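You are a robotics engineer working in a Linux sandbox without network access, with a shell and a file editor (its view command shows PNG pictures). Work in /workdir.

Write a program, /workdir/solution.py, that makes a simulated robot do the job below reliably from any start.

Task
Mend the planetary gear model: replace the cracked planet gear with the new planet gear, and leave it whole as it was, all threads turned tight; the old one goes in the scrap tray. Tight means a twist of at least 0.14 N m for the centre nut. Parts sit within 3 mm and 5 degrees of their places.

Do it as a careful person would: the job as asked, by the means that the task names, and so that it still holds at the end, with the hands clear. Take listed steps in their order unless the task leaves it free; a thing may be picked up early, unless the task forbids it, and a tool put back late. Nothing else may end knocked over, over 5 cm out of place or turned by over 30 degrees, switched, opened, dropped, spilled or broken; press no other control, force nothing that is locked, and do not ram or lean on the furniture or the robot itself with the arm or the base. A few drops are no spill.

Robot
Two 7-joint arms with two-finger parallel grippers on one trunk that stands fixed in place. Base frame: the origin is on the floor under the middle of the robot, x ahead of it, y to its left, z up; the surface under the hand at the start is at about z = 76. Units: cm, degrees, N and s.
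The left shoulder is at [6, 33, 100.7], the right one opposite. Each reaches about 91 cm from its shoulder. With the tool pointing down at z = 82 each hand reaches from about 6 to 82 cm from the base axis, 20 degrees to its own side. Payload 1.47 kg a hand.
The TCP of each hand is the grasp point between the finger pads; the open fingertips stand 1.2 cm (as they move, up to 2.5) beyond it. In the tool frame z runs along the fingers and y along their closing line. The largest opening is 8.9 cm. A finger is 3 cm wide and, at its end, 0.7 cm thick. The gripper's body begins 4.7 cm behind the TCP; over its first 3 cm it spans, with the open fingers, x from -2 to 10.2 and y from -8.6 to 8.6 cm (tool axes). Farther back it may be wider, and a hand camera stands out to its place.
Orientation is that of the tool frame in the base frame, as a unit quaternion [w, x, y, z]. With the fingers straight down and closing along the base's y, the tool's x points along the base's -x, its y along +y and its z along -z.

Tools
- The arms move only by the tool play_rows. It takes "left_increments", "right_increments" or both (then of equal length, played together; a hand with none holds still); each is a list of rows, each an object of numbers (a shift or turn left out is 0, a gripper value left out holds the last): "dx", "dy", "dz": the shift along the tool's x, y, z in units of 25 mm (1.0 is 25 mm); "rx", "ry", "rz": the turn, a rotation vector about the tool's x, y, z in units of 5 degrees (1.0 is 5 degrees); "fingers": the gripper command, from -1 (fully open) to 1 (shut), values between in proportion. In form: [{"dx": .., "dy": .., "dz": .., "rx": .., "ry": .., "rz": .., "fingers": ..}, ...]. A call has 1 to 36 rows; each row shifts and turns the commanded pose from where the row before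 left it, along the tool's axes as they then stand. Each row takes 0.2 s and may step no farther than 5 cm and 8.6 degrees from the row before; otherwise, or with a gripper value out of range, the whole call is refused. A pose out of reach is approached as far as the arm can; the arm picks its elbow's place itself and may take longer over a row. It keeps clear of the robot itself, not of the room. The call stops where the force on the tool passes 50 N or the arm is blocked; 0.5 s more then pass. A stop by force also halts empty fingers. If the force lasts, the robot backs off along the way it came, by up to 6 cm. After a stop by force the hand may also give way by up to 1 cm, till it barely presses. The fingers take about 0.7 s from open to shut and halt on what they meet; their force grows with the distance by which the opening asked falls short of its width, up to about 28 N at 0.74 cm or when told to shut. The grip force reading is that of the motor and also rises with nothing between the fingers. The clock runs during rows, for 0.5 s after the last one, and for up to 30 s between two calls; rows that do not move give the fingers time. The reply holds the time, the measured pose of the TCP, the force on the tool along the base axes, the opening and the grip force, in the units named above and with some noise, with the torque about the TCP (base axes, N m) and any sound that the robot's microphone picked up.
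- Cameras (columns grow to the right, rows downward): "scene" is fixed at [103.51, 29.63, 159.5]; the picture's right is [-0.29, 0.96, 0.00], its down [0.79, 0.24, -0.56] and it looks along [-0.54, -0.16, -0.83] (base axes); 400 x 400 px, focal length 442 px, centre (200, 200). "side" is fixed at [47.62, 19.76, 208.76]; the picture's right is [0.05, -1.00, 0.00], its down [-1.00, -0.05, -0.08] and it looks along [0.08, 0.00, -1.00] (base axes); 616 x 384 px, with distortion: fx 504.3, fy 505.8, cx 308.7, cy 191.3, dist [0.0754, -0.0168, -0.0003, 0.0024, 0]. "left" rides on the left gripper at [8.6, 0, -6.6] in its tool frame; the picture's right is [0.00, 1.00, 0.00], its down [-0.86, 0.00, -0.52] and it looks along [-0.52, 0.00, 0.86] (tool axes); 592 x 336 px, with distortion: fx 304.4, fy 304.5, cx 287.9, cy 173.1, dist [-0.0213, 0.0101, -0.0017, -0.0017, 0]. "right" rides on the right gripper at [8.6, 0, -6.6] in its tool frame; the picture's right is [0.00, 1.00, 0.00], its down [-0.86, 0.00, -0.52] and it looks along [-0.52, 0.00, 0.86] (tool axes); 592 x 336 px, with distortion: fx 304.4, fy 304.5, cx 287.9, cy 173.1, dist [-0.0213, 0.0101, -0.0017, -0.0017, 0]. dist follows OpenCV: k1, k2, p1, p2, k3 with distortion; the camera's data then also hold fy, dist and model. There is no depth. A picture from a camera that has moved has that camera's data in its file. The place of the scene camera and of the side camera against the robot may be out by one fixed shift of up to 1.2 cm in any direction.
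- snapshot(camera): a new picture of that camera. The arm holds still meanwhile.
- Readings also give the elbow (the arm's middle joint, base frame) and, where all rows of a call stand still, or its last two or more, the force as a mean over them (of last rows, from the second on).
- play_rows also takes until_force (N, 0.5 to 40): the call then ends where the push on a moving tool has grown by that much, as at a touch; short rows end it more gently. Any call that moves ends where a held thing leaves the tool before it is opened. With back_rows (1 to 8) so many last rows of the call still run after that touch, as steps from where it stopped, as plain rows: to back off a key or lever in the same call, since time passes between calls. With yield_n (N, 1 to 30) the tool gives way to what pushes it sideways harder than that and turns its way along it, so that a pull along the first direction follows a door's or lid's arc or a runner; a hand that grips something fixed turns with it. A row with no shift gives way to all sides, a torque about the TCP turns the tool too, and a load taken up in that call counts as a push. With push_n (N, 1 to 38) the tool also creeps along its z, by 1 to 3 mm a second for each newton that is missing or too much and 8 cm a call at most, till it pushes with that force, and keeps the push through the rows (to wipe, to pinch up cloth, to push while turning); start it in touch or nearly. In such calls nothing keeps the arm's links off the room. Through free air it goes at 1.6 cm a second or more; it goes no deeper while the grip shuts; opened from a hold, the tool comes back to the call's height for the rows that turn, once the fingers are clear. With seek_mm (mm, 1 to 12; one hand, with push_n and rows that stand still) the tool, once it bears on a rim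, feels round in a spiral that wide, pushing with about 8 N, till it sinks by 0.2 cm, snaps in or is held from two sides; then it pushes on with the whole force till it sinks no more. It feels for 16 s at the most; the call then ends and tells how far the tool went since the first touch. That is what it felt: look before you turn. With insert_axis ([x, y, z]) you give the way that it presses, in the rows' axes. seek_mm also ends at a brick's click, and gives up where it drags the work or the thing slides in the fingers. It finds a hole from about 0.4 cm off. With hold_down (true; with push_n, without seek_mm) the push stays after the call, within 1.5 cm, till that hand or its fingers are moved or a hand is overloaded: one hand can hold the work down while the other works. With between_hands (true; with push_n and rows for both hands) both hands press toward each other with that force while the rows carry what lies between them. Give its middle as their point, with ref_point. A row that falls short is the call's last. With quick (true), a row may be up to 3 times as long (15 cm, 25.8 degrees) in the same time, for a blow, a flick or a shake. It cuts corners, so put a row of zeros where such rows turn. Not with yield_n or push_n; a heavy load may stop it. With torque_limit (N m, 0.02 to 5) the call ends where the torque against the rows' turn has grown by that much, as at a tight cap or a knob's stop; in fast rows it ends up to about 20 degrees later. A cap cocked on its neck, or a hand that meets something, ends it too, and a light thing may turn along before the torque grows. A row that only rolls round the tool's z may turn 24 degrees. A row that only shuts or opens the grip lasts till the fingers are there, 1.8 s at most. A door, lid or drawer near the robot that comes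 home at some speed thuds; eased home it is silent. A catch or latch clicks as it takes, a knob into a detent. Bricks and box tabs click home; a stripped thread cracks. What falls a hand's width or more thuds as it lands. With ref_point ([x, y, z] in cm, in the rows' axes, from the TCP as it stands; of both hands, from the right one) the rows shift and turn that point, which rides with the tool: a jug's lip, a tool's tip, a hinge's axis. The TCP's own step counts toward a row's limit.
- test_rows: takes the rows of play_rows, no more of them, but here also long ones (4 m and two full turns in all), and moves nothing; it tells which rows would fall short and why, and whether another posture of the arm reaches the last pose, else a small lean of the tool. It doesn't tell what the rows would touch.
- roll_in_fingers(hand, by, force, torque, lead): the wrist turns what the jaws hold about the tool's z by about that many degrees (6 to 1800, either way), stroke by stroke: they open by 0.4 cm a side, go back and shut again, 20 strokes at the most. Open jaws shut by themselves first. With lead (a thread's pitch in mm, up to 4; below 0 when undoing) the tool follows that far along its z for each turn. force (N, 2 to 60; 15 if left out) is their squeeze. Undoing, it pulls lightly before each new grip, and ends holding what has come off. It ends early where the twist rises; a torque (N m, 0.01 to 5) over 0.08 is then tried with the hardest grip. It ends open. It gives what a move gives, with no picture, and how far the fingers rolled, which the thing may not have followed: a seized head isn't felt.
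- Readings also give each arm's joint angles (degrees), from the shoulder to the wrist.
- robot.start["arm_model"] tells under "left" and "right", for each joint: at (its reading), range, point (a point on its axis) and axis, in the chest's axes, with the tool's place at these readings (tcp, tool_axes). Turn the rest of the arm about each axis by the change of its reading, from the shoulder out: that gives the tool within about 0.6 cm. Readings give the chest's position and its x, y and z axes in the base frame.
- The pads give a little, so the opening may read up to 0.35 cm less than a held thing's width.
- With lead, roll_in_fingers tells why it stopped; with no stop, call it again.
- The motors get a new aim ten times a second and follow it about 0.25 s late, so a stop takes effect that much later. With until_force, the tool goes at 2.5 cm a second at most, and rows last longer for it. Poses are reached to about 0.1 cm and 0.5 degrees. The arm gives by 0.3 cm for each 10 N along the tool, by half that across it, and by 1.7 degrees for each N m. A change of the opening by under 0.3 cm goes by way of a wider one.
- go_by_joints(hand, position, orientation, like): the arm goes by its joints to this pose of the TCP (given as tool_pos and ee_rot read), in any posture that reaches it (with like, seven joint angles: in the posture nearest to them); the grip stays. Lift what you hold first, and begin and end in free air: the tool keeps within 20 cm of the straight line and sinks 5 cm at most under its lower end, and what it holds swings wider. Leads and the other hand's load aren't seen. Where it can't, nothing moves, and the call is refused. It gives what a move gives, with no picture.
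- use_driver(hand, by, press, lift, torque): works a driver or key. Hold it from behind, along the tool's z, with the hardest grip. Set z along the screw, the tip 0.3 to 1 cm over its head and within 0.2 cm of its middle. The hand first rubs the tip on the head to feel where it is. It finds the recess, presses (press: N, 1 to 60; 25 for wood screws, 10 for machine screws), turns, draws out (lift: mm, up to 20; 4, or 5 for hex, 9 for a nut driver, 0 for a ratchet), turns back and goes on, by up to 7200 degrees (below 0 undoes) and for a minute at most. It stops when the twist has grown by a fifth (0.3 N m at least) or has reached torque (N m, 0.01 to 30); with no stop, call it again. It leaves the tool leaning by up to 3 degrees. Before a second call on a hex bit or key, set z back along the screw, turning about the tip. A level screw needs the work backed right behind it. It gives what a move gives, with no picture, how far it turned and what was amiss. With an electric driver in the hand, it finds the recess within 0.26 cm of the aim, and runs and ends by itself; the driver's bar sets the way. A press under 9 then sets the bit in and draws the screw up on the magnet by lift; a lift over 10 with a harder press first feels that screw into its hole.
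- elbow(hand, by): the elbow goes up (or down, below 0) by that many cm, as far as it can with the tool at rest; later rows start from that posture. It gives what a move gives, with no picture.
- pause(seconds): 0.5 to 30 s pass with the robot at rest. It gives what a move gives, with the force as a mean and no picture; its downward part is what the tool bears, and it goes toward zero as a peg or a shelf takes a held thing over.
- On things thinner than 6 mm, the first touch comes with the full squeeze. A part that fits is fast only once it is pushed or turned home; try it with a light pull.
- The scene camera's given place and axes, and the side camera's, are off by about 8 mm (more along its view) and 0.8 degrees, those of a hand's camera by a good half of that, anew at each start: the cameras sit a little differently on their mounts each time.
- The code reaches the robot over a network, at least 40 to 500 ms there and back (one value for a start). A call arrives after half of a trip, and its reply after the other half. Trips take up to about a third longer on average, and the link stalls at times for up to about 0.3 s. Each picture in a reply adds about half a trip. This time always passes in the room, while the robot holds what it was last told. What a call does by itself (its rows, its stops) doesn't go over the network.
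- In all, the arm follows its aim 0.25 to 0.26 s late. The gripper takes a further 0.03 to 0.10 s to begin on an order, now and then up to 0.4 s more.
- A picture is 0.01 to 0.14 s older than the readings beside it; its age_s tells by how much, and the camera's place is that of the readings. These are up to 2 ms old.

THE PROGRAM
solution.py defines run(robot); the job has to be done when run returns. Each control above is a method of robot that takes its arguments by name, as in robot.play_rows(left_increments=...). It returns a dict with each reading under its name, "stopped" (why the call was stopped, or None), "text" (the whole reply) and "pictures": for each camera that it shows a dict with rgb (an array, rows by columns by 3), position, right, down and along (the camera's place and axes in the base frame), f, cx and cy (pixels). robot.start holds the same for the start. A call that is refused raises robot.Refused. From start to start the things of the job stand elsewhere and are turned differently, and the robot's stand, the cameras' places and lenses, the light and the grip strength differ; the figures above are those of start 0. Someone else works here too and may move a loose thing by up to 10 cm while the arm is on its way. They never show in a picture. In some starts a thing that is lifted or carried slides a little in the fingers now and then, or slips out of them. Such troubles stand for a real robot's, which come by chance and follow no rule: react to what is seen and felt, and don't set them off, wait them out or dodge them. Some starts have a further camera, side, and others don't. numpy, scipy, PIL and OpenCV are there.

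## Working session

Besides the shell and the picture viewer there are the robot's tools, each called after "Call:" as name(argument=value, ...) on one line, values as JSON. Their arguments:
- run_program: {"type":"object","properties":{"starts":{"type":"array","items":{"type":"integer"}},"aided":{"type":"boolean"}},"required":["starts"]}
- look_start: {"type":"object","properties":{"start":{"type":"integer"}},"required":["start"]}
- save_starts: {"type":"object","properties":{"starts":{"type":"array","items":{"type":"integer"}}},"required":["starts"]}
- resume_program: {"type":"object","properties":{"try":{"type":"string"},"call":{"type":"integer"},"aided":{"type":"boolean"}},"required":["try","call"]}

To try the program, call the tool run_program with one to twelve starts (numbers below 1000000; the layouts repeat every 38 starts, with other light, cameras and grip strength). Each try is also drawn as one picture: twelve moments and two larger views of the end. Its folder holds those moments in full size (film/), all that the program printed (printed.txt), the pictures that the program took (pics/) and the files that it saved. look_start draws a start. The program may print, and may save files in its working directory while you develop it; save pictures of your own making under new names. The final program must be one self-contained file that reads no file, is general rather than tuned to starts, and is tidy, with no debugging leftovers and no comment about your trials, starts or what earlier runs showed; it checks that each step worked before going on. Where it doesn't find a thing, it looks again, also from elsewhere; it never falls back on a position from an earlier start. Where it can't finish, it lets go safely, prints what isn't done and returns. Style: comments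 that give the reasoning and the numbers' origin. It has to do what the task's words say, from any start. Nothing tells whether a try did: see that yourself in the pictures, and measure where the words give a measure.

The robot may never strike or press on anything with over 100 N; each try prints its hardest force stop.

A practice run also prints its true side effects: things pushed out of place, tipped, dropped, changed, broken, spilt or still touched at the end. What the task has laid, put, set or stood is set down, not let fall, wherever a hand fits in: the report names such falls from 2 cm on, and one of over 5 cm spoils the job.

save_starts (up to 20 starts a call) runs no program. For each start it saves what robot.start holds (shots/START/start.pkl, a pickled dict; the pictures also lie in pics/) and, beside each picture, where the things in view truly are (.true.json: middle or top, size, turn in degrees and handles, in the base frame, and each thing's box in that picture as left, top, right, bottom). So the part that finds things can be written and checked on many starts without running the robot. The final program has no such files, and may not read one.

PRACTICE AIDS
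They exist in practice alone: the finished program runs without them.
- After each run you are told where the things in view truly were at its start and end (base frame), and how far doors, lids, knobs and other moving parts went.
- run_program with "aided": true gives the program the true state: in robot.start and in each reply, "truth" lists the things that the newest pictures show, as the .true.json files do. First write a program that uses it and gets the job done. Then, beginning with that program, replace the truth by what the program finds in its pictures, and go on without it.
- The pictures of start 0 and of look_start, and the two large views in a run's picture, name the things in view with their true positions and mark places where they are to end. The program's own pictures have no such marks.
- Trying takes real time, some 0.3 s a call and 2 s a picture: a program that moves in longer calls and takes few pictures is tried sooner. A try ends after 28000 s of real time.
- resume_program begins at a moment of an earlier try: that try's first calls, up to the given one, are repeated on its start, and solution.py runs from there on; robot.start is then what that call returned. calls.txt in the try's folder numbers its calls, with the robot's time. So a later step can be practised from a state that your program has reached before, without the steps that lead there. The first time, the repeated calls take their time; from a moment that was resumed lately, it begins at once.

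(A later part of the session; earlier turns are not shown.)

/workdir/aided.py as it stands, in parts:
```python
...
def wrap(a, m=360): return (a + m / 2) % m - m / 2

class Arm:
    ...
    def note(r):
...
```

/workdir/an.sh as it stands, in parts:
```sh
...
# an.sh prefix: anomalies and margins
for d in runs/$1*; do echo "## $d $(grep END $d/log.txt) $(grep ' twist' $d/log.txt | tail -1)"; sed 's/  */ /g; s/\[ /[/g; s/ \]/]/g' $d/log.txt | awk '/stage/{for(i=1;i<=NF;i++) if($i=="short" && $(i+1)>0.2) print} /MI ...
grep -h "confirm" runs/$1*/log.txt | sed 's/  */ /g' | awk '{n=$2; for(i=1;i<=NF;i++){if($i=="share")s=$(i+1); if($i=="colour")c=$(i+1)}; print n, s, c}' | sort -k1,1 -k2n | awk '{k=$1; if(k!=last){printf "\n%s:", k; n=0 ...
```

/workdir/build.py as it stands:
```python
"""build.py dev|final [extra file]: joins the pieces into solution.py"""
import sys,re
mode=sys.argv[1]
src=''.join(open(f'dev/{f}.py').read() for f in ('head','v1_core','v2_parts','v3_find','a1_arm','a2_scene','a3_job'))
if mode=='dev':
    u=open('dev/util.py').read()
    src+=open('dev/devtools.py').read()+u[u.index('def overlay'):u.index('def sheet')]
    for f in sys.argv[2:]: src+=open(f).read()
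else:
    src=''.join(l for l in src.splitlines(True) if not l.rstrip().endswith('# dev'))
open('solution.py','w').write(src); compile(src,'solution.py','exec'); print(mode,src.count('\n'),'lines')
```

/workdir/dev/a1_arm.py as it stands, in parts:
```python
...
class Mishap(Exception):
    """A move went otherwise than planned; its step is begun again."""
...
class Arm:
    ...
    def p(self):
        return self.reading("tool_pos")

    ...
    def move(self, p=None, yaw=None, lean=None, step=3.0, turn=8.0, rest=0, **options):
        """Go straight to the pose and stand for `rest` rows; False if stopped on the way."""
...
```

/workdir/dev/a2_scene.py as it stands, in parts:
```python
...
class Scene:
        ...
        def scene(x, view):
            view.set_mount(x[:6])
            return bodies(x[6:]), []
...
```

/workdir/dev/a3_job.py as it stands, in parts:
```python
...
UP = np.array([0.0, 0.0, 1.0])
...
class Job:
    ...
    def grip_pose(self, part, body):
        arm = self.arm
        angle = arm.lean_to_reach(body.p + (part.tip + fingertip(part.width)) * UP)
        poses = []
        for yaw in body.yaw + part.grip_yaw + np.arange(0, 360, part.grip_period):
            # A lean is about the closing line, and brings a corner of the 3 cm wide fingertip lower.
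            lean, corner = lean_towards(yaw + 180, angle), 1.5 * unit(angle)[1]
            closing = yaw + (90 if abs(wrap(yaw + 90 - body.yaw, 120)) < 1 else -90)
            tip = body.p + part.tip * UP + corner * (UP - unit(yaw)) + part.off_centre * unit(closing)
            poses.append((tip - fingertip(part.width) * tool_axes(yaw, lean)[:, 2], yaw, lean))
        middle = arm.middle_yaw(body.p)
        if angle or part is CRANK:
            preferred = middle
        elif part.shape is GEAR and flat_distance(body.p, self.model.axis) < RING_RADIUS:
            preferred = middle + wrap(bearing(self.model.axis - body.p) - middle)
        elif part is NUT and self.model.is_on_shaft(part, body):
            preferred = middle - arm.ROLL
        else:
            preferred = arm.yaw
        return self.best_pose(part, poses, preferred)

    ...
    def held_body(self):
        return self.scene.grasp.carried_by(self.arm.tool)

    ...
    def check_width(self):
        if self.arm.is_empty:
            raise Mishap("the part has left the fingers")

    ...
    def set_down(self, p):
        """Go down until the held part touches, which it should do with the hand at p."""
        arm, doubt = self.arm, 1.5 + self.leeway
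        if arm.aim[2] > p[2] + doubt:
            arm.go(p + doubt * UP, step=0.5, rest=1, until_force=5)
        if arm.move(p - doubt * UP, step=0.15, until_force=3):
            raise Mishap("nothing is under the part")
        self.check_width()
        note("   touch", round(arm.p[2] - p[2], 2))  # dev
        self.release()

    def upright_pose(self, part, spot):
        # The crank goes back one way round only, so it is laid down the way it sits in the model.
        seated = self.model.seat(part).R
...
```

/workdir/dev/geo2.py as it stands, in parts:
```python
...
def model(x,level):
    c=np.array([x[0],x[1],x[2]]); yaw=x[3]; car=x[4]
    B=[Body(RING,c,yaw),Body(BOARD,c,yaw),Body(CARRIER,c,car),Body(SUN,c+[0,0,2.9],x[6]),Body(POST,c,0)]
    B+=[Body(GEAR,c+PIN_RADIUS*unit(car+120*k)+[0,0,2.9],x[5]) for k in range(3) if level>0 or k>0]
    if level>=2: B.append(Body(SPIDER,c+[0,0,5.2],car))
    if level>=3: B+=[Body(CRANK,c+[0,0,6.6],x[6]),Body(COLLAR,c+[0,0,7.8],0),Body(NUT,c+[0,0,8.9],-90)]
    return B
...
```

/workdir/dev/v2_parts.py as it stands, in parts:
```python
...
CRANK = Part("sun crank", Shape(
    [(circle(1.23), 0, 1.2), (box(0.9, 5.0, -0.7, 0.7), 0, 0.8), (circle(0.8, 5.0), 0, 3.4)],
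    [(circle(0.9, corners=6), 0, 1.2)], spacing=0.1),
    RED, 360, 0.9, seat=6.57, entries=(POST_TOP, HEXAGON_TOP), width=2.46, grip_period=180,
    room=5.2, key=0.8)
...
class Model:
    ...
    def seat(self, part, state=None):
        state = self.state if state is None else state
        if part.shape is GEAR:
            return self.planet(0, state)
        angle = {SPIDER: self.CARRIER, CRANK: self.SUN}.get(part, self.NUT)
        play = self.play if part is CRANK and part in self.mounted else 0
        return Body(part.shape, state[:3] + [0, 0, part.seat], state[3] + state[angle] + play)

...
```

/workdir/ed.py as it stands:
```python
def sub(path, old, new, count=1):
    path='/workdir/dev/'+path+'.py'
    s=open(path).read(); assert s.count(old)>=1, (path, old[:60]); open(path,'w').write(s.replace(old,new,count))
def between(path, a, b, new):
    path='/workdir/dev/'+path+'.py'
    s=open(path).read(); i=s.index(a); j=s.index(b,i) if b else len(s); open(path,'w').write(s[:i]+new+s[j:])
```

Call:
run_program(starts=[212,213,214,215,216,217,218,219,220,221,222,223])

```text
start 212: the program ran to its end; ended at 1416 s after 651 calls; force stops 0; side effects: none; picture: runs/041_start212/film.png
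truly, at the start (base frame, cm): planet carrier middle [66.8, 16.0, 80.3], turned -90.0 degrees; sun gear middle [66.8, 16.0, 81.3], turned -90.0 degrees; planet gear middle [69.4, -2.5, 77.2], turned -175.0 degrees; planet gear middle [69.7, 17.7, 80.0], turned -42.0 degrees; planet gear middle [63.9, 17.7, 80.1], turned 174.0 degrees; three-armed spider middle [66.8, 15.2, 81.7], turned -90.0 degrees; sun crank middle [68.8, 14.8, 84.2], turned -30.0 degrees; crank collar middle [66.8, 16.0, 84.3], turned -90.0 degrees; centre nut middle [66.8, 16.0, 85.6], turned -90.0 degrees; cracked planet gear middle [66.8, 12.6, 80.0], turned 102.0 degrees; scrap tray top [64.3, 38.9, 76.4], turned -110.0 degrees; scrap tray middle [64.3, 38.9, 77.5], turned -110.0 degrees; planetary gear board middle [66.0, 16.0, 81.0], turned -90.0 degrees
truly, at the end (base frame, cm): planet carrier middle [66.7, 16.1, 80.3], turned -91.0 degrees; sun gear middle [66.7, 16.1, 81.3], turned -97.0 degrees; planet gear middle [66.7, 12.7, 80.1], turned -86.0 degrees; planet gear middle [69.7, 17.8, 80.0], turned -38.0 degrees; planet gear middle [63.8, 17.8, 80.1], turned 178.0 degrees; three-armed spider middle [67.5, 16.5, 81.7], turned 29.0 degrees; sun crank middle [68.6, 14.7, 84.2], turned -37.0 degrees; crank collar middle [52.8, 25.3, 76.5], turned -91.0 degrees; centre nut middle [72.9, 31.3, 76.7], turned 139.0 degrees; cracked planet gear middle [64.5, 39.3, 77.5], turned 104.0 degrees; scrap tray top [64.3, 38.9, 76.4], turned -110.0 degrees; planetary gear board middle [65.9, 16.1, 81.0], turned -89.0 degrees; scrap tray middle [64.3, 38.9, 77.5], turned -110.0 degrees; dust cloth middle [56.2, -30.1, 76.1]
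The gear model is mended.

start 213: the program ran to its end; ended at 1406 s after 662 calls; force stops 0; side effects: none; picture: runs/041_start213/film.png
truly, at the start (base frame, cm): planet carrier middle [61.8, 21.0, 80.3], turned -90.0 degrees; sun gear middle [61.8, 21.0, 81.3], turned -90.0 degrees; planet gear middle [69.9, -3.8, 77.2], turned -133.0 degrees; planet gear middle [64.7, 22.7, 80.0], turned -42.0 degrees; planet gear middle [58.9, 22.7, 80.1], turned 174.0 degrees; three-armed spider middle [61.8, 20.1, 81.7], turned -90.0 degrees; sun crank middle [63.8, 19.8, 84.2], turned -30.0 degrees; crank collar middle [61.8, 21.0, 84.3], turned -90.0 degrees; centre nut middle [61.8, 21.0, 85.6], turned -90.0 degrees; cracked planet gear middle [61.8, 17.6, 80.0], turned 102.0 degrees; scrap tray top [62.1, 44.0, 76.4], turned -101.0 degrees; planetary gear board middle [61.0, 21.0, 81.0], turned -90.0 degrees; dust cloth middle [51.2, -25.2, 76.1]; scrap tray middle [62.1, 44.0, 77.5], turned -101.0 degrees
truly, at the end (base frame, cm): planet carrier middle [61.7, 21.0, 80.3], turned -89.0 degrees; sun gear middle [61.8, 21.0, 81.3], turned -88.0 degrees; planet gear middle [61.8, 17.6, 80.0], turned -113.0 degrees; planet gear middle [64.7, 22.7, 80.0], turned -42.0 degrees; planet gear middle [58.8, 22.7, 80.1], turned 175.0 degrees; three-armed spider middle [62.5, 21.5, 81.7], turned 31.0 degrees; sun crank middle [63.8, 19.9, 84.2], turned -29.0 degrees; crank collar middle [55.2, 34.9, 76.5], turned -90.0 degrees; centre nut middle [48.4, 11.5, 76.7], turned 93.0 degrees; cracked planet gear middle [62.0, 44.1, 77.5], turned 103.0 degrees; scrap tray top [62.1, 44.0, 76.4], turned -101.0 degrees; planetary gear board middle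 [61.0, 21.0, 81.0], turned -89.0 degrees; scrap tray middle [62.1, 44.0, 77.5], turned -101.0 degrees; dust cloth middle [51.2, -25.2, 76.1]
truly, parts that move: cam crank turns from 0 (shut) to 360 (open) degrees: -0 at the start, -0 to -0 on the way, -0 at the end; cam follower slides from -40 (shut) to 12 (open) mm: -0.6 at the start, -0.6 to -0.6 on the way, -0.6 at the end
The gear model is mended.

start 214: the program ran to its end; ended at 1219 s after 576 calls; force stops 0; side effects: none; picture: runs/041_start214/film.png
truly, at the start (base frame, cm): planet carrier middle [61.8, 16.0, 80.3], turned -90.0 degrees; sun gear middle [61.8, 16.0, 81.3], turned -90.0 degrees; planet gear middle [54.2, -7.8, 77.2], turned 23.0 degrees; planet gear middle [64.7, 17.7, 80.0], turned -42.0 degrees; planet gear middle [58.9, 17.7, 80.1], turned 174.0 degrees; three-armed spider middle [61.8, 15.2, 81.7], turned -90.0 degrees; sun crank middle [63.8, 14.8, 84.2], turned -30.0 degrees; crank collar middle [61.8, 16.0, 84.3], turned -90.0 degrees; centre nut middle [61.8, 16.0, 85.6], turned -90.0 degrees; cracked planet gear middle [61.8, 12.6, 80.0], turned 102.0 degrees; scrap tray top [69.7, 39.4, 76.4], turned -98.0 degrees; dust cloth middle [51.2, -30.1, 76.1]; planetary gear board middle [61.0, 16.0, 81.0], turned -90.0 degrees; scrap tray middle [69.7, 39.4, 77.5], turned -98.0 degrees
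truly, at the end (base frame, cm): planet carrier middle [61.6, 16.0, 80.3], turned -90.0 degrees; sun gear middle [61.6, 16.0, 81.3], turned -91.0 degrees; planet gear middle [61.7, 12.6, 80.1], turned -41.0 degrees; planet gear middle [64.6, 17.7, 80.0], turned -41.0 degrees; planet gear middle [58.7, 17.7, 80.1], turned 175.0 degrees; three-armed spider middle [61.6, 15.2, 81.7], turned -90.0 degrees; sun crank middle [63.6, 14.8, 84.2], turned -31.0 degrees; crank collar middle [50.6, 0.9, 76.5], turned -90.0 degrees; centre nut middle [48.0, 25.2, 76.7], turned 138.0 degrees; cracked planet gear middle [69.9, 39.4, 77.5], turned 103.0 degrees; scrap tray top [69.7, 39.4, 76.4], turned -98.0 degrees; planetary gear board middle [60.8, 16.0, 81.0], turned -90.0 degrees; scrap tray middle [69.7, 39.4, 77.5], turned -98.0 degrees; dust cloth middle [51.2, -30.1, 76.1]
truly, parts that move: cam crank turns from 0 (shut) to 360 (open) degrees: -0 at the start, -0 to -0 on the way, -0 at the end; cam follower slides from -40 (shut) to 12 (open) mm: -0.6 at the start, -0.6 to -0.6 on the way, -0.6 at the end
The gear model is mended.

start 215: the program ran to its end; ended at 1738 s after 781 calls; force stops 0; side effects: none; picture: runs/041_start215/film.png
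truly, at the start (base frame, cm): planet carrier middle [46.8, 16.0, 80.3], turned -90.0 degrees; sun gear middle [46.8, 16.0, 81.3], turned -90.0 degrees; planet gear middle [52.1, -7.9, 77.2], turned -138.0 degrees; planet gear middle [49.7, 17.7, 80.0], turned -42.0 degrees; planet gear middle [43.9, 17.7, 80.1], turned 174.0 degrees; three-armed spider middle [46.8, 15.2, 81.7], turned -90.0 degrees; sun crank middle [48.8, 14.8, 84.2], turned -30.0 degrees; crank collar middle [46.8, 16.0, 84.3], turned -90.0 degrees; centre nut middle [46.8, 16.0, 85.6], turned -90.0 degrees; cracked planet gear middle [46.8, 12.6, 80.0], turned 102.0 degrees; scrap tray top [38.9, 39.2, 76.4], turned -62.0 degrees; scrap tray middle [38.9, 39.2, 77.5], turned -62.0 degrees; planetary gear board middle [46.0, 16.0, 81.0], turned -90.0 degrees
truly, at the end (base frame, cm): planet carrier middle [46.7, 16.1, 80.3], turned -89.0 degrees; sun gear middle [46.7, 16.1, 81.3], turned -87.0 degrees; planet gear middle [46.8, 12.7, 80.0], turned -66.0 degrees; planet gear middle [49.6, 17.9, 80.0], turned -42.0 degrees; planet gear middle [43.7, 17.8, 80.1], turned 174.0 degrees; three-armed spider middle [45.9, 16.5, 81.7], turned 152.0 degrees; sun crank middle [48.7, 15.0, 84.2], turned -29.0 degrees; crank collar middle [56.3, 30.9, 76.5], turned -89.0 degrees; centre nut middle [60.4, 22.9, 76.7], turned 131.0 degrees; cracked planet gear middle [39.1, 39.3, 77.5], turned 104.0 degrees; scrap tray top [38.9, 39.2, 76.4], turned -62.0 degrees; planetary gear board middle [45.9, 16.1, 81.0], turned -89.0 degrees; scrap tray middle [38.9, 39.2, 77.5], turned -62.0 degrees; dust cloth middle [36.2, -30.1, 76.1]
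truly, parts that move: cam crank turns from 0 (shut) to 360 (open) degrees: -0 at the start, -0 to -0 on the way, -0 at the end
The gear model is mended.

start 216: the program ran to its end; ended at 1546 s after 593 calls; force stops 0; side effects: none; picture: runs/041_start216/film.png
truly, at the start (base frame, cm): planet carrier middle [46.8, 16.0, 80.3], turned -90.0 degrees; sun gear middle [46.8, 16.0, 81.3], turned -90.0 degrees; planet gear middle [50.4, -0.9, 77.2], turned -134.0 degrees; planet gear middle [49.7, 17.7, 80.0], turned -42.0 degrees; planet gear middle [43.9, 17.7, 80.1], turned 174.0 degrees; three-armed spider middle [46.8, 15.2, 81.7], turned -90.0 degrees; sun crank middle [48.8, 14.8, 84.2], turned -30.0 degrees; crank collar middle [46.8, 16.0, 84.3], turned -90.0 degrees; centre nut middle [46.8, 16.0, 85.6], turned -90.0 degrees; cracked planet gear middle [46.8, 12.6, 80.0], turned 102.0 degrees; scrap tray top [41.1, 37.4, 76.4], turned -61.0 degrees; scrap tray middle [41.1, 37.4, 77.5], turned -61.0 degrees; planetary gear board middle [46.0, 16.0, 81.0], turned -90.0 degrees; dust cloth middle [36.2, -30.1, 76.1]
truly, at the end (base frame, cm): planet carrier middle [48.1, 14.1, 80.3], turned -88.0 degrees; sun gear middle [48.1, 14.1, 81.3], turned -86.0 degrees; planet gear middle [50.4, -0.9, 77.2], turned -134.0 degrees; planet gear middle [51.0, 15.9, 80.0], turned -42.0 degrees; planet gear middle [45.1, 15.7, 80.0], turned 174.0 degrees; three-armed spider middle [41.6, -3.4, 78.5], turned 160.0 degrees; sun crank middle [30.4, 15.4, 77.7], turned 28.0 degrees; crank collar middle [60.4, 9.3, 76.5], turned -89.0 degrees; centre nut middle [60.4, 22.7, 76.7], turned 131.0 degrees; cracked planet gear middle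 [41.0, -4.8, 77.2], turned -138.0 degrees; scrap tray top [41.1, 37.4, 76.4], turned -61.0 degrees; planetary gear board middle [47.3, 14.1, 81.0], turned -89.0 degrees; dust cloth middle [36.2, -30.1, 76.1]
Stopped because taking the spider off did not succeed.
Not done: taking the spider off; scrapping the cracked gear; putting the new planet gear on; putting the spider on; putting the sun crank on.

start 217: the program ran to its end; ended at 1123 s after 546 calls; force stops 0; side effects: none; picture: runs/041_start217/film.png
truly, at the start (base frame, cm): planet carrier middle [56.8, 16.0, 80.3], turned -90.0 degrees; sun gear middle [56.8, 16.0, 81.3], turned -90.0 degrees; planet gear middle [65.3, 1.2, 77.2], turned 140.0 degrees; planet gear middle [59.7, 17.7, 80.0], turned -42.0 degrees; planet gear middle [53.9, 17.7, 80.1], turned 174.0 degrees; three-armed spider middle [56.8, 15.1, 81.7], turned -90.0 degrees; sun crank middle [58.8, 14.8, 84.2], turned -30.0 degrees; crank collar middle [56.8, 16.0, 84.3], turned -90.0 degrees; centre nut middle [56.8, 16.0, 85.6], turned -90.0 degrees; cracked planet gear middle [56.8, 12.6, 80.0], turned 102.0 degrees; scrap tray top [73.5, 27.8, 76.4], turned -100.0 degrees; planetary gear board middle [56.0, 16.0, 81.0], turned -90.0 degrees; dust cloth middle [46.2, -30.2, 76.1]
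truly, at the end (base frame, cm): planet carrier middle [56.8, 16.0, 80.3], turned -90.0 degrees; sun gear middle [56.8, 16.0, 81.3], turned -89.0 degrees; planet gear middle [56.8, 12.6, 80.1], turned 6.0 degrees; planet gear middle [59.7, 17.6, 80.0], turned -42.0 degrees; planet gear middle [53.9, 17.6, 80.1], turned 174.0 degrees; three-armed spider middle [56.1, 16.4, 81.7], turned 150.0 degrees; sun crank middle [58.9, 14.8, 84.2], turned -29.0 degrees; crank collar middle [43.3, 6.4, 76.5], turned -74.0 degrees; centre nut middle [47.5, 31.3, 76.7], turned 134.0 degrees; cracked planet gear middle [73.5, 27.9, 77.5], turned 104.0 degrees; scrap tray top [73.5, 27.8, 76.4], turned -100.0 degrees; planetary gear board middle [56.0, 16.0, 81.0], turned -90.0 degrees; scrap tray middle [73.5, 27.8, 77.5], turned -100.0 degrees; dust cloth middle [46.2, -30.2, 76.1]
truly, parts that move: cam crank turns from 0 (shut) to 360 (open) degrees: -0 at the start, -0 to -0 on the way, -0 at the end; cam follower slides from -40 (shut) to 12 (open) mm: -0.6 at the start, -0.6 to -0.6 on the way, -0.6 at the end
The gear model is mended.

start 218: the program ran to its end; ended at 2011 s after 801 calls; force stops 0; side effects: none; picture: runs/041_start218/film.png
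truly, at the start (base frame, cm): planet carrier middle [71.8, 21.0, 80.3], turned -90.0 degrees; sun gear middle [71.8, 21.0, 81.3], turned -90.0 degrees; planet gear middle [64.2, 1.4, 77.2], turned 73.0 degrees; planet gear middle [74.7, 22.7, 80.0], turned -42.0 degrees; planet gear middle [68.9, 22.7, 80.1], turned 174.0 degrees; three-armed spider middle [71.8, 20.2, 81.7], turned -90.0 degrees; sun crank middle [73.8, 19.8, 84.2], turned -30.0 degrees; crank collar middle [71.8, 21.0, 84.3], turned -90.0 degrees; centre nut middle [71.8, 21.0, 85.6], turned -90.0 degrees; cracked planet gear middle [71.8, 17.6, 80.0], turned 102.0 degrees; scrap tray top [73.0, 40.3, 76.4], turned -103.0 degrees; dust cloth middle [61.2, -25.1, 76.1]
truly, at the end (base frame, cm): planet carrier middle [71.8, 21.0, 80.3], turned -89.0 degrees; sun gear middle [71.8, 21.0, 81.3], turned -86.0 degrees; planet gear middle [64.2, 1.4, 77.2], turned 73.0 degrees; planet gear middle [74.7, 22.7, 80.0], turned -43.0 degrees; planet gear middle [68.8, 22.6, 80.0], turned 172.0 degrees; three-armed spider middle [57.3, 21.0, 77.5], turned -2.0 degrees; sun crank middle [55.8, 32.9, 77.7], turned -61.0 degrees; crank collar middle [58.4, 10.6, 76.5], turned -91.0 degrees; centre nut middle [68.5, 6.2, 76.7], turned 131.0 degrees; cracked planet gear middle [56.5, 24.1, 77.2], turned 113.0 degrees; scrap tray top [73.0, 40.3, 76.4], turned -103.0 degrees; planetary gear board middle [71.0, 21.0, 81.0], turned -90.0 degrees; scrap tray middle [73.0, 40.3, 77.5], turned -103.0 degrees; dust cloth middle [61.2, -25.1, 76.1]
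Stopped because taking the spider off did not succeed.
Not done: taking the spider off; scrapping the cracked gear; putting the new planet gear on; putting the spider on; putting the sun crank on.

start 219: the program ran to its end; ended at 1230 s after 620 calls; force stops 0; side effects: none; picture: runs/041_start219/film.png
truly, at the start (base frame, cm): planet carrier middle [56.8, 16.0, 80.3], turned -90.0 degrees; sun gear middle [56.8, 16.0, 81.3], turned -90.0 degrees; planet gear middle [52.1, -2.7, 77.2], turned -109.0 degrees; planet gear middle [59.7, 17.7, 80.0], turned -42.0 degrees; planet gear middle [53.9, 17.7, 80.1], turned 174.0 degrees; three-armed spider middle [56.8, 15.1, 81.7], turned -90.0 degrees; sun crank middle [58.8, 14.8, 84.2], turned -30.0 degrees; crank collar middle [56.8, 16.0, 84.3], turned -90.0 degrees; centre nut middle [56.8, 16.0, 85.6], turned -90.0 degrees; cracked planet gear middle [56.8, 12.6, 80.0], turned 102.0 degrees; scrap tray top [52.8, 38.5, 76.4], turned -77.0 degrees; scrap tray middle [52.8, 38.5, 77.5], turned -77.0 degrees; planetary gear board middle [56.0, 16.0, 81.0], turned -90.0 degrees; dust cloth middle [46.2, -30.2, 76.1]
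truly, at the end (base frame, cm): planet carrier middle [56.6, 16.1, 80.3], turned -90.0 degrees; sun gear middle [56.6, 16.1, 81.3], turned -89.0 degrees; planet gear middle [56.6, 12.8, 80.0], turned 30.0 degrees; planet gear middle [59.5, 17.8, 80.0], turned -43.0 degrees; planet gear middle [53.6, 17.8, 80.1], turned 174.0 degrees; three-armed spider middle [56.6, 15.3, 81.7], turned -90.0 degrees; sun crank middle [58.6, 15.0, 84.2], turned -29.0 degrees; crank collar middle [70.2, 22.6, 76.5], turned -90.0 degrees; centre nut middle [61.7, 30.2, 76.7], turned 145.0 degrees; cracked planet gear middle [52.6, 38.7, 77.5], turned 102.0 degrees; scrap tray top [52.8, 38.5, 76.4], turned -77.0 degrees; planetary gear board middle [55.8, 16.1, 81.0], turned -90.0 degrees; scrap tray middle [52.8, 38.5, 77.5], turned -77.0 degrees; dust cloth middle [46.2, -30.2, 76.1]
truly, parts that move: cam crank turns from 0 (shut) to 360 (open) degrees: -0 at the start, -0 to -0 on the way, -0 at the end
The gear model is mended.

start 220: the program ran to its end; ended at 1615 s after 682 calls; force stops 0; side effects: none; picture: runs/041_start220/film.png
truly, at the start (base frame, cm): planet carrier middle [66.8, 21.0, 80.3], turned -90.0 degrees; sun gear middle [66.8, 21.0, 81.3], turned -90.0 degrees; planet gear middle [72.0, 1.3, 77.2], turned -149.0 degrees; planet gear middle [69.7, 22.7, 80.0], turned -42.0 degrees; planet gear middle [63.9, 22.7, 80.1], turned 174.0 degrees; three-armed spider middle [66.8, 20.1, 81.7], turned -90.0 degrees; sun crank middle [68.8, 19.8, 84.2], turned -30.0 degrees; crank collar middle [66.8, 21.0, 84.3], turned -90.0 degrees; centre nut middle [66.8, 21.0, 85.6], turned -90.0 degrees; cracked planet gear middle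 [66.8, 17.6, 80.0], turned 102.0 degrees; scrap tray top [78.7, 38.9, 76.4], turned -92.0 degrees; dust cloth middle [56.2, -25.2, 76.1]; planetary gear board middle [66.0, 21.0, 81.0], turned -90.0 degrees
truly, at the end (base frame, cm): planet carrier middle [66.8, 21.0, 80.3], turned -90.0 degrees; sun gear middle [66.9, 20.9, 81.3], turned -90.0 degrees; planet gear middle [66.9, 17.6, 80.0], turned 6.0 degrees; planet gear middle [69.8, 22.6, 80.0], turned -42.0 degrees; planet gear middle [63.9, 22.6, 80.1], turned 174.0 degrees; three-armed spider middle [66.1, 21.4, 81.7], turned 150.0 degrees; sun crank middle [68.9, 19.8, 84.2], turned -30.0 degrees; crank collar middle [53.1, 11.7, 76.5], turned -89.0 degrees; centre nut middle [53.3, 30.2, 76.7], turned 150.0 degrees; cracked planet gear middle [77.1, 38.8, 77.5], turned -163.0 degrees; scrap tray top [78.7, 38.9, 76.4], turned -92.0 degrees; planetary gear board middle [66.1, 20.9, 81.0], turned -90.0 degrees; scrap tray middle [78.7, 38.9, 77.5], turned -92.0 degrees; dust cloth middle [56.2, -25.2, 76.1]
The gear model is mended.

start 221: the program ran to its end; ended at 1498 s after 630 calls; force stops 0; side effects: none; picture: runs/041_start221/film.png
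truly, at the start (base frame, cm): planet carrier middle [71.8, 21.0, 80.3], turned -90.0 degrees; sun gear middle [71.8, 21.0, 81.3], turned -90.0 degrees; planet gear middle [72.8, 3.9, 77.2], turned 0.0 degrees; planet gear middle [74.7, 22.7, 80.0], turned -42.0 degrees; planet gear middle [68.9, 22.7, 80.1], turned 174.0 degrees; three-armed spider middle [71.8, 20.1, 81.7], turned -90.0 degrees; sun crank middle [73.8, 19.8, 84.2], turned -30.0 degrees; crank collar middle [71.8, 21.0, 84.3], turned -90.0 degrees; centre nut middle [71.8, 21.0, 85.6], turned -90.0 degrees; cracked planet gear middle [71.8, 17.6, 80.0], turned 102.0 degrees; scrap tray top [73.4, 41.5, 76.4], turned -77.0 degrees; planetary gear board middle [71.0, 21.0, 81.0], turned -90.0 degrees; scrap tray middle [73.4, 41.5, 77.5], turned -77.0 degrees; dust cloth middle [61.2, -25.2, 76.1]
truly, at the end (base frame, cm): planet carrier middle [71.7, 21.0, 80.3], turned -90.0 degrees; sun gear middle [71.7, 21.0, 81.3], turned -92.0 degrees; planet gear middle [71.7, 17.6, 80.0], turned 126.0 degrees; planet gear middle [74.6, 22.6, 80.1], turned -41.0 degrees; planet gear middle [68.8, 22.6, 80.1], turned 175.0 degrees; three-armed spider middle [72.4, 21.4, 81.7], turned 30.0 degrees; sun crank middle [73.7, 19.8, 84.2], turned -30.0 degrees; crank collar middle [58.5, 30.9, 76.5], turned -91.0 degrees; centre nut middle [65.6, 35.0, 76.7], turned 151.0 degrees; cracked planet gear middle [73.6, 41.6, 77.5], turned 102.0 degrees; scrap tray top [73.4, 41.5, 76.4], turned -77.0 degrees; planetary gear board middle [70.9, 21.0, 81.0], turned -90.0 degrees; scrap tray middle [73.4, 41.5, 77.5], turned -77.0 degrees; dust cloth middle [61.2, -25.2, 76.1]
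The gear model is mended.

start 222: the program ran to its end; ended at 1644 s after 754 calls; force stops 0; side effects: none; picture: runs/041_start222/film.png
truly, at the start (base frame, cm): planet carrier middle [56.8, 26.0, 80.3], turned -90.0 degrees; sun gear middle [56.8, 26.0, 81.3], turned -90.0 degrees; planet gear middle [50.3, 6.6, 77.2], turned 170.0 degrees; planet gear middle [59.7, 27.7, 80.0], turned -42.0 degrees; planet gear middle [53.9, 27.7, 80.1], turned 174.0 degrees; three-armed spider middle [56.8, 25.1, 81.7], turned -90.0 degrees; sun crank middle [58.8, 24.8, 84.2], turned -30.0 degrees; crank collar middle [56.8, 26.0, 84.3], turned -90.0 degrees; centre nut middle [56.8, 26.0, 85.6], turned -90.0 degrees; cracked planet gear middle [56.8, 22.6, 80.0], turned 102.0 degrees; scrap tray top [66.8, 49.4, 76.4], turned -118.0 degrees; scrap tray middle [66.8, 49.4, 77.5], turned -118.0 degrees; planetary gear board middle [56.0, 26.0, 81.0], turned -90.0 degrees; dust cloth middle [46.2, -20.2, 76.1]
truly, at the end (base frame, cm): planet carrier middle [56.7, 26.1, 80.3], turned -90.0 degrees; sun gear middle [56.8, 26.1, 81.3], turned -90.0 degrees; planet gear middle [56.8, 22.8, 80.0], turned 54.0 degrees; planet gear middle [59.7, 27.8, 80.0], turned -41.0 degrees; planet gear middle [53.8, 27.8, 80.1], turned 174.0 degrees; three-armed spider middle [57.5, 26.5, 81.7], turned 30.0 degrees; sun crank middle [58.8, 24.9, 84.2], turned -30.0 degrees; crank collar middle [70.0, 19.0, 76.5], turned -89.0 degrees; centre nut middle [70.0, 33.4, 76.7], turned 150.0 degrees; cracked planet gear middle [66.9, 49.4, 77.5], turned 103.0 degrees; scrap tray top [66.8, 49.4, 76.4], turned -118.0 degrees; planetary gear board middle [56.0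, 26.1, 81.0], turned -90.0 degrees; scrap tray middle [66.8, 49.4, 77.5], turned -118.0 degrees; dust cloth middle [46.2, -20.2, 76.1]
truly, parts that move: cam crank turns from 0 (shut) to 360 (open) degrees: -0 at the start, -0 to -0 on the way, -0 at the end
The gear model is mended.

start 223: the program ran to its end; ended at 1081 s after 521 calls; force stops 0; side effects: none; picture: runs/041_start223/film.png
truly, at the start (base frame, cm): planet carrier middle [56.8, 16.0, 80.3], turned -90.0 degrees; sun gear middle [56.8, 16.0, 81.3], turned -90.0 degrees; planet gear middle [61.2, -8.2, 77.2], turned 124.0 degrees; planet gear middle [59.7, 17.7, 80.0], turned -42.0 degrees; planet gear middle [53.9, 17.7, 80.1], turned 174.0 degrees; three-armed spider middle [56.8, 15.1, 81.7], turned -90.0 degrees; sun crank middle [58.8, 14.8, 84.2], turned -30.0 degrees; crank collar middle [56.8, 16.0, 84.3], turned -90.0 degrees; centre nut middle [56.8, 16.0, 85.6], turned -90.0 degrees; cracked planet gear middle [56.8, 12.6, 80.0], turned 102.0 degrees; scrap tray top [67.0, 34.2, 76.4], turned -86.0 degrees; planetary gear board middle [56.0, 16.0, 81.0], turned -90.0 degrees; scrap tray middle [67.0, 34.2, 77.5], turned -86.0 degrees; dust cloth middle [46.2, -30.2, 76.1]
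truly, at the end (base frame, cm): planet carrier middle [56.8, 16.0, 80.3], turned -90.0 degrees; sun gear middle [56.8, 16.0, 81.3], turned -90.0 degrees; planet gear middle [56.8, 12.6, 80.0], turned -113.0 degrees; planet gear middle [59.8, 17.7, 80.0], turned -42.0 degrees; planet gear middle [53.9, 17.7, 80.1], turned 175.0 degrees; three-armed spider middle [56.9, 15.2, 81.7], turned -90.0 degrees; sun crank middle [58.9, 14.8, 84.2], turned -30.0 degrees; crank collar middle [43.1, 22.2, 76.5], turned -89.0 degrees; centre nut middle [70.3, 22.8, 76.7], turned 136.0 degrees; cracked planet gear middle [67.0, 34.4, 77.5], turned 103.0 degrees; scrap tray top [67.0, 34.2, 76.4], turned -86.0 degrees; planetary gear board middle [56.0, 16.0, 81.0], turned -90.0 degrees; scrap tray middle [67.0, 34.2, 77.5], turned -86.0 degrees; dust cloth middle [46.2, -30.2, 76.1]
The gear model is mended.
```

```bash
cd /workdir && python build.py dev >/dev/null; for s in 216 218; do echo "#### $s"; sed 's/  */ /g; s/\[ /[/g; s/ \]/]/g' runs/041_start$s/log.txt | awk '/DROP spider/{f=1} f' | grep -E "MISHAP|STOP|DROP|rescue|examined|park|ease|grip |touch" | head -34 | cut -c1-130; done; echo "### 212"; sed 's/  */ /g; s/\[ /[/g; s/ \]/]/g' runs/041_start212/log.txt | awk '/===== putting the sun crank/{f=1} f' | grep -E "MISHAP|STOP|DROP|examined|model|stage|confirm" | cut -c1-130
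```

```text
#### 216
DROP spider dist 4.6 height 11.2 [47.52 9.45 89.49]
MISHAP taking the spider off dropped on purpose
 examined spider [48.2 12.5 80.9] [48.2 10.83 80.97] tilt 26 score 0.92
 rescue cost 56
grip [48.85 12.15 82.57] 122 [-21. -13.] w 6.14 5.96 F [-0.7 0.5 0.1]
 ease up [0. -0.5 -1.3] 5.96
 park [41.6 -3.2 76.] 194 [0. -0.]
 touch 2.14
 examined spider [41.5 -2.4 77.] [41.46 -3.26 78.1] tilt 20 score 0.85
 rescue cost 44
grip [40.77 -1.52 80.88] 109 [-0. -0.] w 2.85 2.64 F [1.6 -0.1 -0.1]
 ease up [0.3 0.4 -0.4] 2.64
 park [41.6 -3.2 76.] 194 [5. -19.]
 touch 2.22
 examined spider [41.7 -2. 77.] [42.5 -3. 78.74] tilt 137 score 0.84
 rescue cost 46
grip [39.36 -3.92 81.8] 195 [0. -0.] w 1.95 1.88 F [-1.9 0.3 -0.4]
 ease up [-0.5 0.1 -0.5] 1.88
 park [41.6 -3.2 76.] 194 [11. -44.]
 touch 2.25
 examined spider [41.8 -1.9 77.] [41.98 -3.1 77.94] tilt 41 score 0.84
 rescue cost 46
grip [40.62 -3.65 81.24] 200 [0. -0.] w 3.33 2.66 F [-0.3 -0.2 0.5]
 ease up [1.2 -0.7 -0.3] 2.66
 park [41.6 -3.2 76.] 194 [10. -39.]
 touch 2.15
 examined spider [41.2 -2.1 77.] [41.43 -3.4 78.15] tilt 7 score 0.88
 rescue cost 46
grip [43.67 -5.31 79.82] 139 [16. 19.] w 2.83 1.89 F [-0.6 0.7 0.]
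 ease up [-0.8 0.1 0.] 1.89
 park [41.6 -3.2 76.] 194 [-5. 19.]
 touch 2.1
 examined spider [41.2 -1.4 77.] [41.03 -3.42 78.16] tilt 2 score 0.89
 rescue cost 45
#### 218
DROP spider dist 2.8 height 11.1 [71.75 18.16 89.51]
MISHAP taking the spider off dropped on purpose
 examined spider [72.4 19.7 79.7] [71.82 17.66 81.02] tilt 25 score 0.86
 rescue cost 57
grip [72.52 19.03 82.58] 302 [-21. -13.] w 6.07 5.96 F [0.6 -0.5 -0.3]
 ease up [-0.1 0. -0.3] 5.96
 park [55.8 21. 76.] 226 [0. -0.]
 touch 2.18
 examined spider [56.8 21.4 77.] [56.29 20.72 78.94] tilt 148 score 0.82
 rescue cost 48
grip [55.01 20.59 81.13] 181 [-1. 25.] w 3.3 2.84 F [0.3 -0.1 -0.8]
 ease up [-1. -0.4 -0.8] 2.84
 park [55.8 21. 76.] 226 [4. -3.]
 touch 2.1
 examined spider [56.9 21.9 77.] [56.02 21.07 79.17] tilt 176 score 0.88
 rescue cost 45
grip [57.41 21.07 80.01] 177 [-1. -25.] w 2.92 2.9 F [-0.7 0.9 -0.2]
 ease up [0.2 0.7 0.] 2.9
 park [55.8 21. 76.] 226 [22. -21.]
 touch 2.05
 examined spider [56.3 22.1 77.] [55.72 21.2 78.18] tilt 2 score 0.88
 rescue cost 44
grip [56.29 19.84 80.14] 292 [-23. -9.] w 2.92 2.85 F [-0.6 0.2 -0.2]
 ease up [0.3 1.1 -0.4] 2.85
 park [55.8 21. 76.] 316 [-17. -18.]
 touch 2.2
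 examined spider [56.5 21.6 77.] [55.82 20.97 78.08] tilt 29 score 0.87
 rescue cost 45
grip [57.25 19.28 79.2] 131 [-0. -0.] w 2.88 2.83 F [-0.5 0.3 0.1]
 ease up [0.1 -0.4 -0.1] 2.82
 park [55.8 21. 76.] 226 [22. -21.]
 touch 2.24
 examined spider [56.7 21.7 77.] [56.09 21.12 77.96] tilt 40 score 0.83
 rescue cost 47
### 212
 model [66.71 16.1 76. -88.84 -1.9 3.43 51.07 1.8] [0.8 0.93 0.7 0.8 0.63 0.67 0.83 0.82 0.9]
 confirm sun crank [51.77 12.43 76.] 87.8 tilt 0.0 share 0.77 colour 1.0
MISHAP putting the sun crank on the fingers missed the sun crank
 model [66.73 16.1 76. -89. -1.68 2.91 51.92 1.8] [0.86 0.99 0.83 0.87 0.73 0.81 0.83 0.75 0.96]
 confirm sun crank [49.4 17.54 76.] 97.0 tilt 0.0 share 0.83 colour 1.0
DROP sun crank dist 7.3 height 7.3 [59.48 16.73 86.]
MISHAP putting the sun crank on dropped on purpose
 model [66.72 16.1 76. -89.02 -1.53 2.97 52.8 1.8] [0.84 0.84 0.75 0.77 0.73 0.7 0.88 0.86 0.84]
 examined sun crank [54.4 17.9 77.] [57.01 18.27 79.29] tilt 87 score 0.7
MISHAP putting the sun crank on the left hand was stopped
 model [66.74 16.09 76. -88.91 -1.75 3.42 51.77 1.8] [0.88 0.96 0.87 0.77 0.76 0.76 0.81 0.86 0.95]
 examined sun crank [54.4 17.9 77.] [57.09 18.24 79.3] tilt 89 score 0.7
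 examined sun crank [60.1 40.8 79.9] [60. 40.64 78.78] tilt 102 score 0.0
 examined sun crank [69.4 38.7 77.] [69.35 36.74 76.96] tilt 94 score 0.0
 examined sun crank [54. 17.6 77.6] [57.1 18.23 79.31] tilt 89 score 0.7
 model [66.7 16.07 76. -89. -1.64 3.16 52.33 1.8] [0.84 0.85 0.77 0.9 0.74 0.77 0.85 0.85 0.86]
 examined sun crank [51.3 6. 77.] [51.72 4.08 76.] tilt 1 score 0.8
 model [66.69 16.09 76. -88.91 -1.75 3.55 51.87 1.8] [0.85 0.86 0.87 0.76 0.74 0.79 0.83 0.87 0.96]
 stage sun crank 0 [0. 0. 0.] short 0.03 off(tool) [0.05 0.03] F [0.2 -0.2 0.6]
 stage sun crank 1 [0. 0. 0.] short 0.11 off(tool) [-0.04 0.03] F [0.2 0.8 -1.8]
 model [66.71 16.09 76. -88.89 -1.79 3.55 51.79 1.8] [0.89 0.89 0.88 0.77 0.81 0.76 0.81 0.81 0.95]
 confirm sun crank [66.71 16.08 82.51] -37.0 tilt 1.8 share 0.94 colour 0.93
```

```bash
cd /workdir && sed 's/  */ /g; s/\[ /[/g; s/ \]/]/g' runs/041_start212/log.txt | tail -16 | grep look | cut -c1-130; sed -n '/class TableMap/,$p' dev/v3_find.py; sed -n '/^def changed_places/,/^class/p' dev/v3_find.py
```

```text
 look 106 t 1374.1 [51.7 4. 78.7] yaw 101 lean [-0. -0.] w 2.44 J [40 28 -8 111 5 41 -50] stray 7
 look 107 t 1387.0 [66.7 16.1 89.3] yaw 324 lean [0. -0.] w 2.44 J [49 46 -50 79 35 72 141] stray 33
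 look 108 t 1409.6 [66.7 16.2 91.2] yaw 324 lean [0. 0.] w 3.76 J [49 45 -51 77 34 74 141] stray 33
class TableMap:
    """A grid on the table; clutter is where no picture has shown bare table or a known thing."""
    CELL, RADIUS = 0.25, 45
    # One picture does not tell how high clutter is; it is taken to reach to the gripper's body.
    CLUTTER_HEIGHT = 7.0

    def __init__(self, centre):
        self.centre, self.grid, self.clutter = centre, None, True

    def update(self, view, known):
        self.grid, top, seen = view.from_above(view.smooth, self.centre, self.RADIUS, self.CELL)
        pale = view.from_above(view.likeness(None), self.centre, self.RADIUS, self.CELL)[1] > 0.9
        # Shadows are soft. The rims of things and of the table change by over 4 % in 0.25 cm.
        light = cv2.GaussianBlur(np.log(top + 10), (0, 0), 0.8)
        slope = np.hypot(cv2.Sobel(light, cv2.CV_32F, 1, 0), cv2.Sobel(light, cv2.CV_32F, 0, 1)).max(2) / 8
        plain = cv2.erode(((slope < 0.04) & pale & seen).astype(np.uint8), None)
        # The table is the plain area that surrounds the board; the floor beyond its edge is not.
        labels = cv2.connectedComponents(plain, connectivity=4)[1]
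        around = np.array([self.centre + 14.5 * unit(angle) for angle in range(0, 360, 15)])
        bare = np.isin(labels, self.read(labels, around)) & (labels > 0)

        def behind(bodies):
            points = self.grid.reshape(-1, 3)
            return np.any([body.hides(points, view.p) for body in bodies], 0).reshape(seen.shape)

        clear = ~grown(~grown(grown(bare, 2) | grown(behind(known), 4), 2), 2)
        hidden = grown(~seen, 2) | grown(behind(view.in_hand), 14)
        self.clutter = ~clear & (self.clutter | ~hidden)

    def read(self, layer, points):
        cells = np.round((points - self.grid[0, 0])[..., :2] / self.CELL).astype(int)
        return layer[tuple(np.moveaxis(np.clip(cells, 0, len(layer) - 1), -1, 0))]

    def relief(self, bodies):
        """The height over the table of whatever stands at each grid point."""
        tops = [body.top_over(self.grid) - self.grid[..., 2] for body in bodies]
        return np.max([self.CLUTTER_HEIGHT * self.clutter, *tops], 0).astype(np.float32)

    def distance_to(self, mask):
        return self.CELL * cv2.distanceTransform((~mask).astype(np.uint8), cv2.DIST_L2, 5)
def changed_places(before, after, centre, hue):
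    """Points on the level through `centre` where this hue has turned up between two views from one pose."""
    (grid, old, seen), (_, new, _) = (
        view.from_above(np.log(view.smooth + 10), centre, 35, 0.25) for view in (before, after))
    change = new - old - np.median((new - old)[seen], axis=0)
    coloured = after.from_above(after.likeness(hue), centre, 35, 0.25)[1] > 0.5
    changed = (np.abs(cv2.GaussianBlur(change, (0, 0), 1.5)).max(2) > 0.15) & seen & coloured
    count, labels = cv2.connectedComponents(grown(changed, 2).astype(np.uint8))
    sizes = np.bincount(labels[changed], minlength=count)
    # The smallest part covers 35 cells.
    return [grid[labels == k].mean(0) for k in np.argsort(-sizes)[:4] if sizes[k] > 12]


def disk(radius):
    return cv2.getStructuringElement(cv2.MORPH_ELLIPSE, (2 * radius + 1, 2 * radius + 1))


def grown(mask, cells):
    return cv2.dilate(mask.astype(np.uint8), disk(cells)) > 0


class TableMap:
```

```bash
cd /workdir && cat > /tmp/e.py <<'E'
import sys; sys.path.insert(0,'/workdir')
from ed import *
between('a3_job','''        arm, doubt = self.arm, 1.5 + self.leeway
''','''        note("   touch"''','''        arm, doubt = self.arm, 1.5 + self.leeway
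        near = arm.aim[2] < p[2] + doubt or arm.move(p + doubt * UP, step=0.5, rest=1, until_force=5)
        if near and arm.move(p - doubt * UP, step=0.15, until_force=3):
            raise Mishap("nothing is under the part")
        self.check_width()
        if arm.p[2] > p[2] + 1:
            # Something unseen may lie here, so the place is not chosen again.
            self.scene.map.add_clutter(self.held_body().p, radius=2)
        if not near:
            raise Mishap("something is in the part's way")
''')
sub('v3_find','''    def read(self, layer, points):
''','''    def add_clutter(self, p, radius):
        self.clutter |= np.linalg.norm((self.grid - p)[..., :2], axis=2) < radius

    def read(self, layer, points):
''')
sub('a3_job','''        if angle or part is CRANK:
            preferred = middle
''','''        if angle:
            preferred = middle
        elif part is CRANK:
            # Of its two grips, the one that leaves the wrist free to turn once it is on the post.
            preferred = middle + wrap(body.yaw - self.model.seat(part).yaw)
''')
E
python /tmp/e.py && python build.py dev; for d in runs/041*; do echo "## $d"; sed 's/  */ /g; s/\[ /[/g; s/ \]/]/g' $d/log.txt | grep -E "MISHAP|DROP|STOP" | grep -v -E "on purpose|as much as was asked" | cut -c1-110; done
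```

```text
dev 2143 lines
## runs/041_start212
DROP sun crank dist 1.5 height 11.1 [66.03 14.73 89.82]
DROP spider dist 5.6 height 11.1 [65.62 10.54 89.41]
DROP new planet gear dist 4.2 height 8.8 [66.89 11.81 88.7]
MISHAP putting the sun crank on the fingers missed the sun crank
DROP sun crank dist 7.3 height 7.3 [59.48 16.73 86.]
MISHAP putting the sun crank on the left hand was stopped
## runs/041_start213
DROP sun crank dist 5.7 height 9.3 [56.17 20.07 88.11]
 STOP 402.2 stopped in row 16 (left hand): the held thing left the tool; the commanded pose is now the measure
MISHAP taking the sun crank off the part has left the fingers
DROP spider dist 5.7 height 11.0 [61.91 15.24 89.31]
MISHAP putting the new planet gear on the new planet gear needs another grip
DROP new planet gear dist 8.4 height 4.9 [55.05 15.78 84.81]
DROP sun crank dist 2.0 height 11.3 [59.74 21.05 90.09]
## runs/041_start214
DROP sun crank dist 5.7 height 8.2 [56.03 15.38 86.93]
DROP spider dist 2.8 height 11.2 [61.7 13.12 89.46]
DROP new planet gear dist 3.5 height 8.8 [61.62 12.51 88.56]
DROP sun crank dist 6.8 height 8.0 [54.88 16.41 86.69]
MISHAP putting the sun crank on the fingers missed the sun crank
## runs/041_start215
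DROP sun crank dist 4.6 height 9.5 [41.85 15.42 88.24]
DROP spider dist 3.8 height 11.1 [46.62 12.15 89.34]
DROP new planet gear dist 4.4 height 8.9 [47.1 11.89 88.65]
DROP sun crank dist 2.0 height 11.2 [44.7 16.36 89.89]
MISHAP putting the sun crank on the sun crank needs another grip
## runs/041_start216
DROP sun crank dist 5.6 height 8.1 [41.28 15.69 86.8]
 STOP 472.4 stopped in row 1 (left hand): the held thing left the tool; the commanded pose is now the measured
MISHAP taking the sun crank off the fingers missed the sun crank
MISHAP taking the sun crank off the left hand was stopped
MISHAP taking the spider off the model has been moved
DROP spider dist 4.6 height 11.2 [47.52 9.45 89.49]
## runs/041_start217
DROP sun crank dist 9.9 height 4.8 [55.26 6.16 83.52]
DROP spider dist 6.9 height 8.2 [50.22 13.63 86.45]
DROP new planet gear dist 5.9 height 7.4 [58.48 10.41 87.15]
MISHAP putting the sun crank on the sun crank needs another grip
DROP sun crank dist 15.7 height 1.2 [54.75 0.28 79.91]
## runs/041_start218
DROP sun crank dist 7.6 height 11.1 [65.18 24.91 89.81]
DROP spider dist 2.8 height 11.1 [71.75 18.16 89.51]
## runs/041_start219
DROP sun crank dist 2.9 height 11.1 [54.01 15.06 89.78]
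DROP spider dist 6.7 height 10.3 [57.97 9.48 88.64]
DROP new planet gear dist 9.0 height 4.9 [55.09 7.31 84.63]
MISHAP putting the spider on the fingers missed the spider
DROP sun crank dist 14.0 height 7.9 [42.8 13.06 86.79]
## runs/041_start220
DROP sun crank dist 8.5 height 6.3 [58.48 20.77 85.04]
DROP spider dist 9.6 height 6.6 [65.05 11.48 84.9]
MISHAP putting the new planet gear on the new planet gear needs another grip
DROP new planet gear dist 9.4 height 5.0 [63.04 29.68 84.78]
DROP sun crank dist 2.9 height 11.4 [63.8 21.14 90.08]
MISHAP putting the sun crank on the sun crank needs another grip
MISHAP putting the sun crank on the part has left the fingers
 STOP 1355.7 stopped in row 1 (left hand): the held thing left the tool; the commanded pose is now the measure
MISHAP putting the sun crank on the fingers missed the sun crank
## runs/041_start221
DROP sun crank dist 3.4 height 11.1 [69.94 18.15 89.76]
DROP spider dist 2.9 height 11.2 [71.73 18.12 89.48]
DROP new planet gear dist 9.4 height 5.0 [72.27 11.68 84.8]
DROP sun crank dist 5.8 height 8.8 [68.99 15.98 87.5]
MISHAP putting the sun crank on the left hand was stopped
MISHAP putting the sun crank on the left hand was stopped
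MISHAP putting the sun crank on the left hand was stopped
## runs/041_start222
DROP sun crank dist 9.5 height 5.1 [47.22 26.04 83.79]
DROP spider dist 7.6 height 8.8 [57.49 18.41 87.09]
MISHAP taking the spider off the spider is caught
MISHAP putting the new planet gear on the fingers missed the new planet gear
DROP new planet gear dist 5.8 height 7.6 [54.79 20.66 87.37]
MISHAP putting the new planet gear on the new planet gear has slid in the fingers
DROP sun crank dist 4.9 height 11.3 [51.87 25.74 89.94]
MISHAP putting the sun crank on the sun crank has slid in the fingers
 STOP 1548.7 stopped in row 3 (left hand): the held thing left the tool; the commanded pose is now the measure
MISHAP putting the sun crank on the part has left the fingers
## runs/041_start223
DROP sun crank dist 1.5 height 11.2 [56. 14.8 89.89]
DROP spider dist 8.5 height 7.4 [56.06 7.58 85.71]
DROP new planet gear dist 9.1 height 5.0 [57.97 6.93 84.71]
MISHAP putting the sun crank on the sun crank needs another grip
DROP sun crank dist 14.6 height 1.2 [42.88 11.94 79.81]
MISHAP putting the sun crank on the sun crank needs another grip
```

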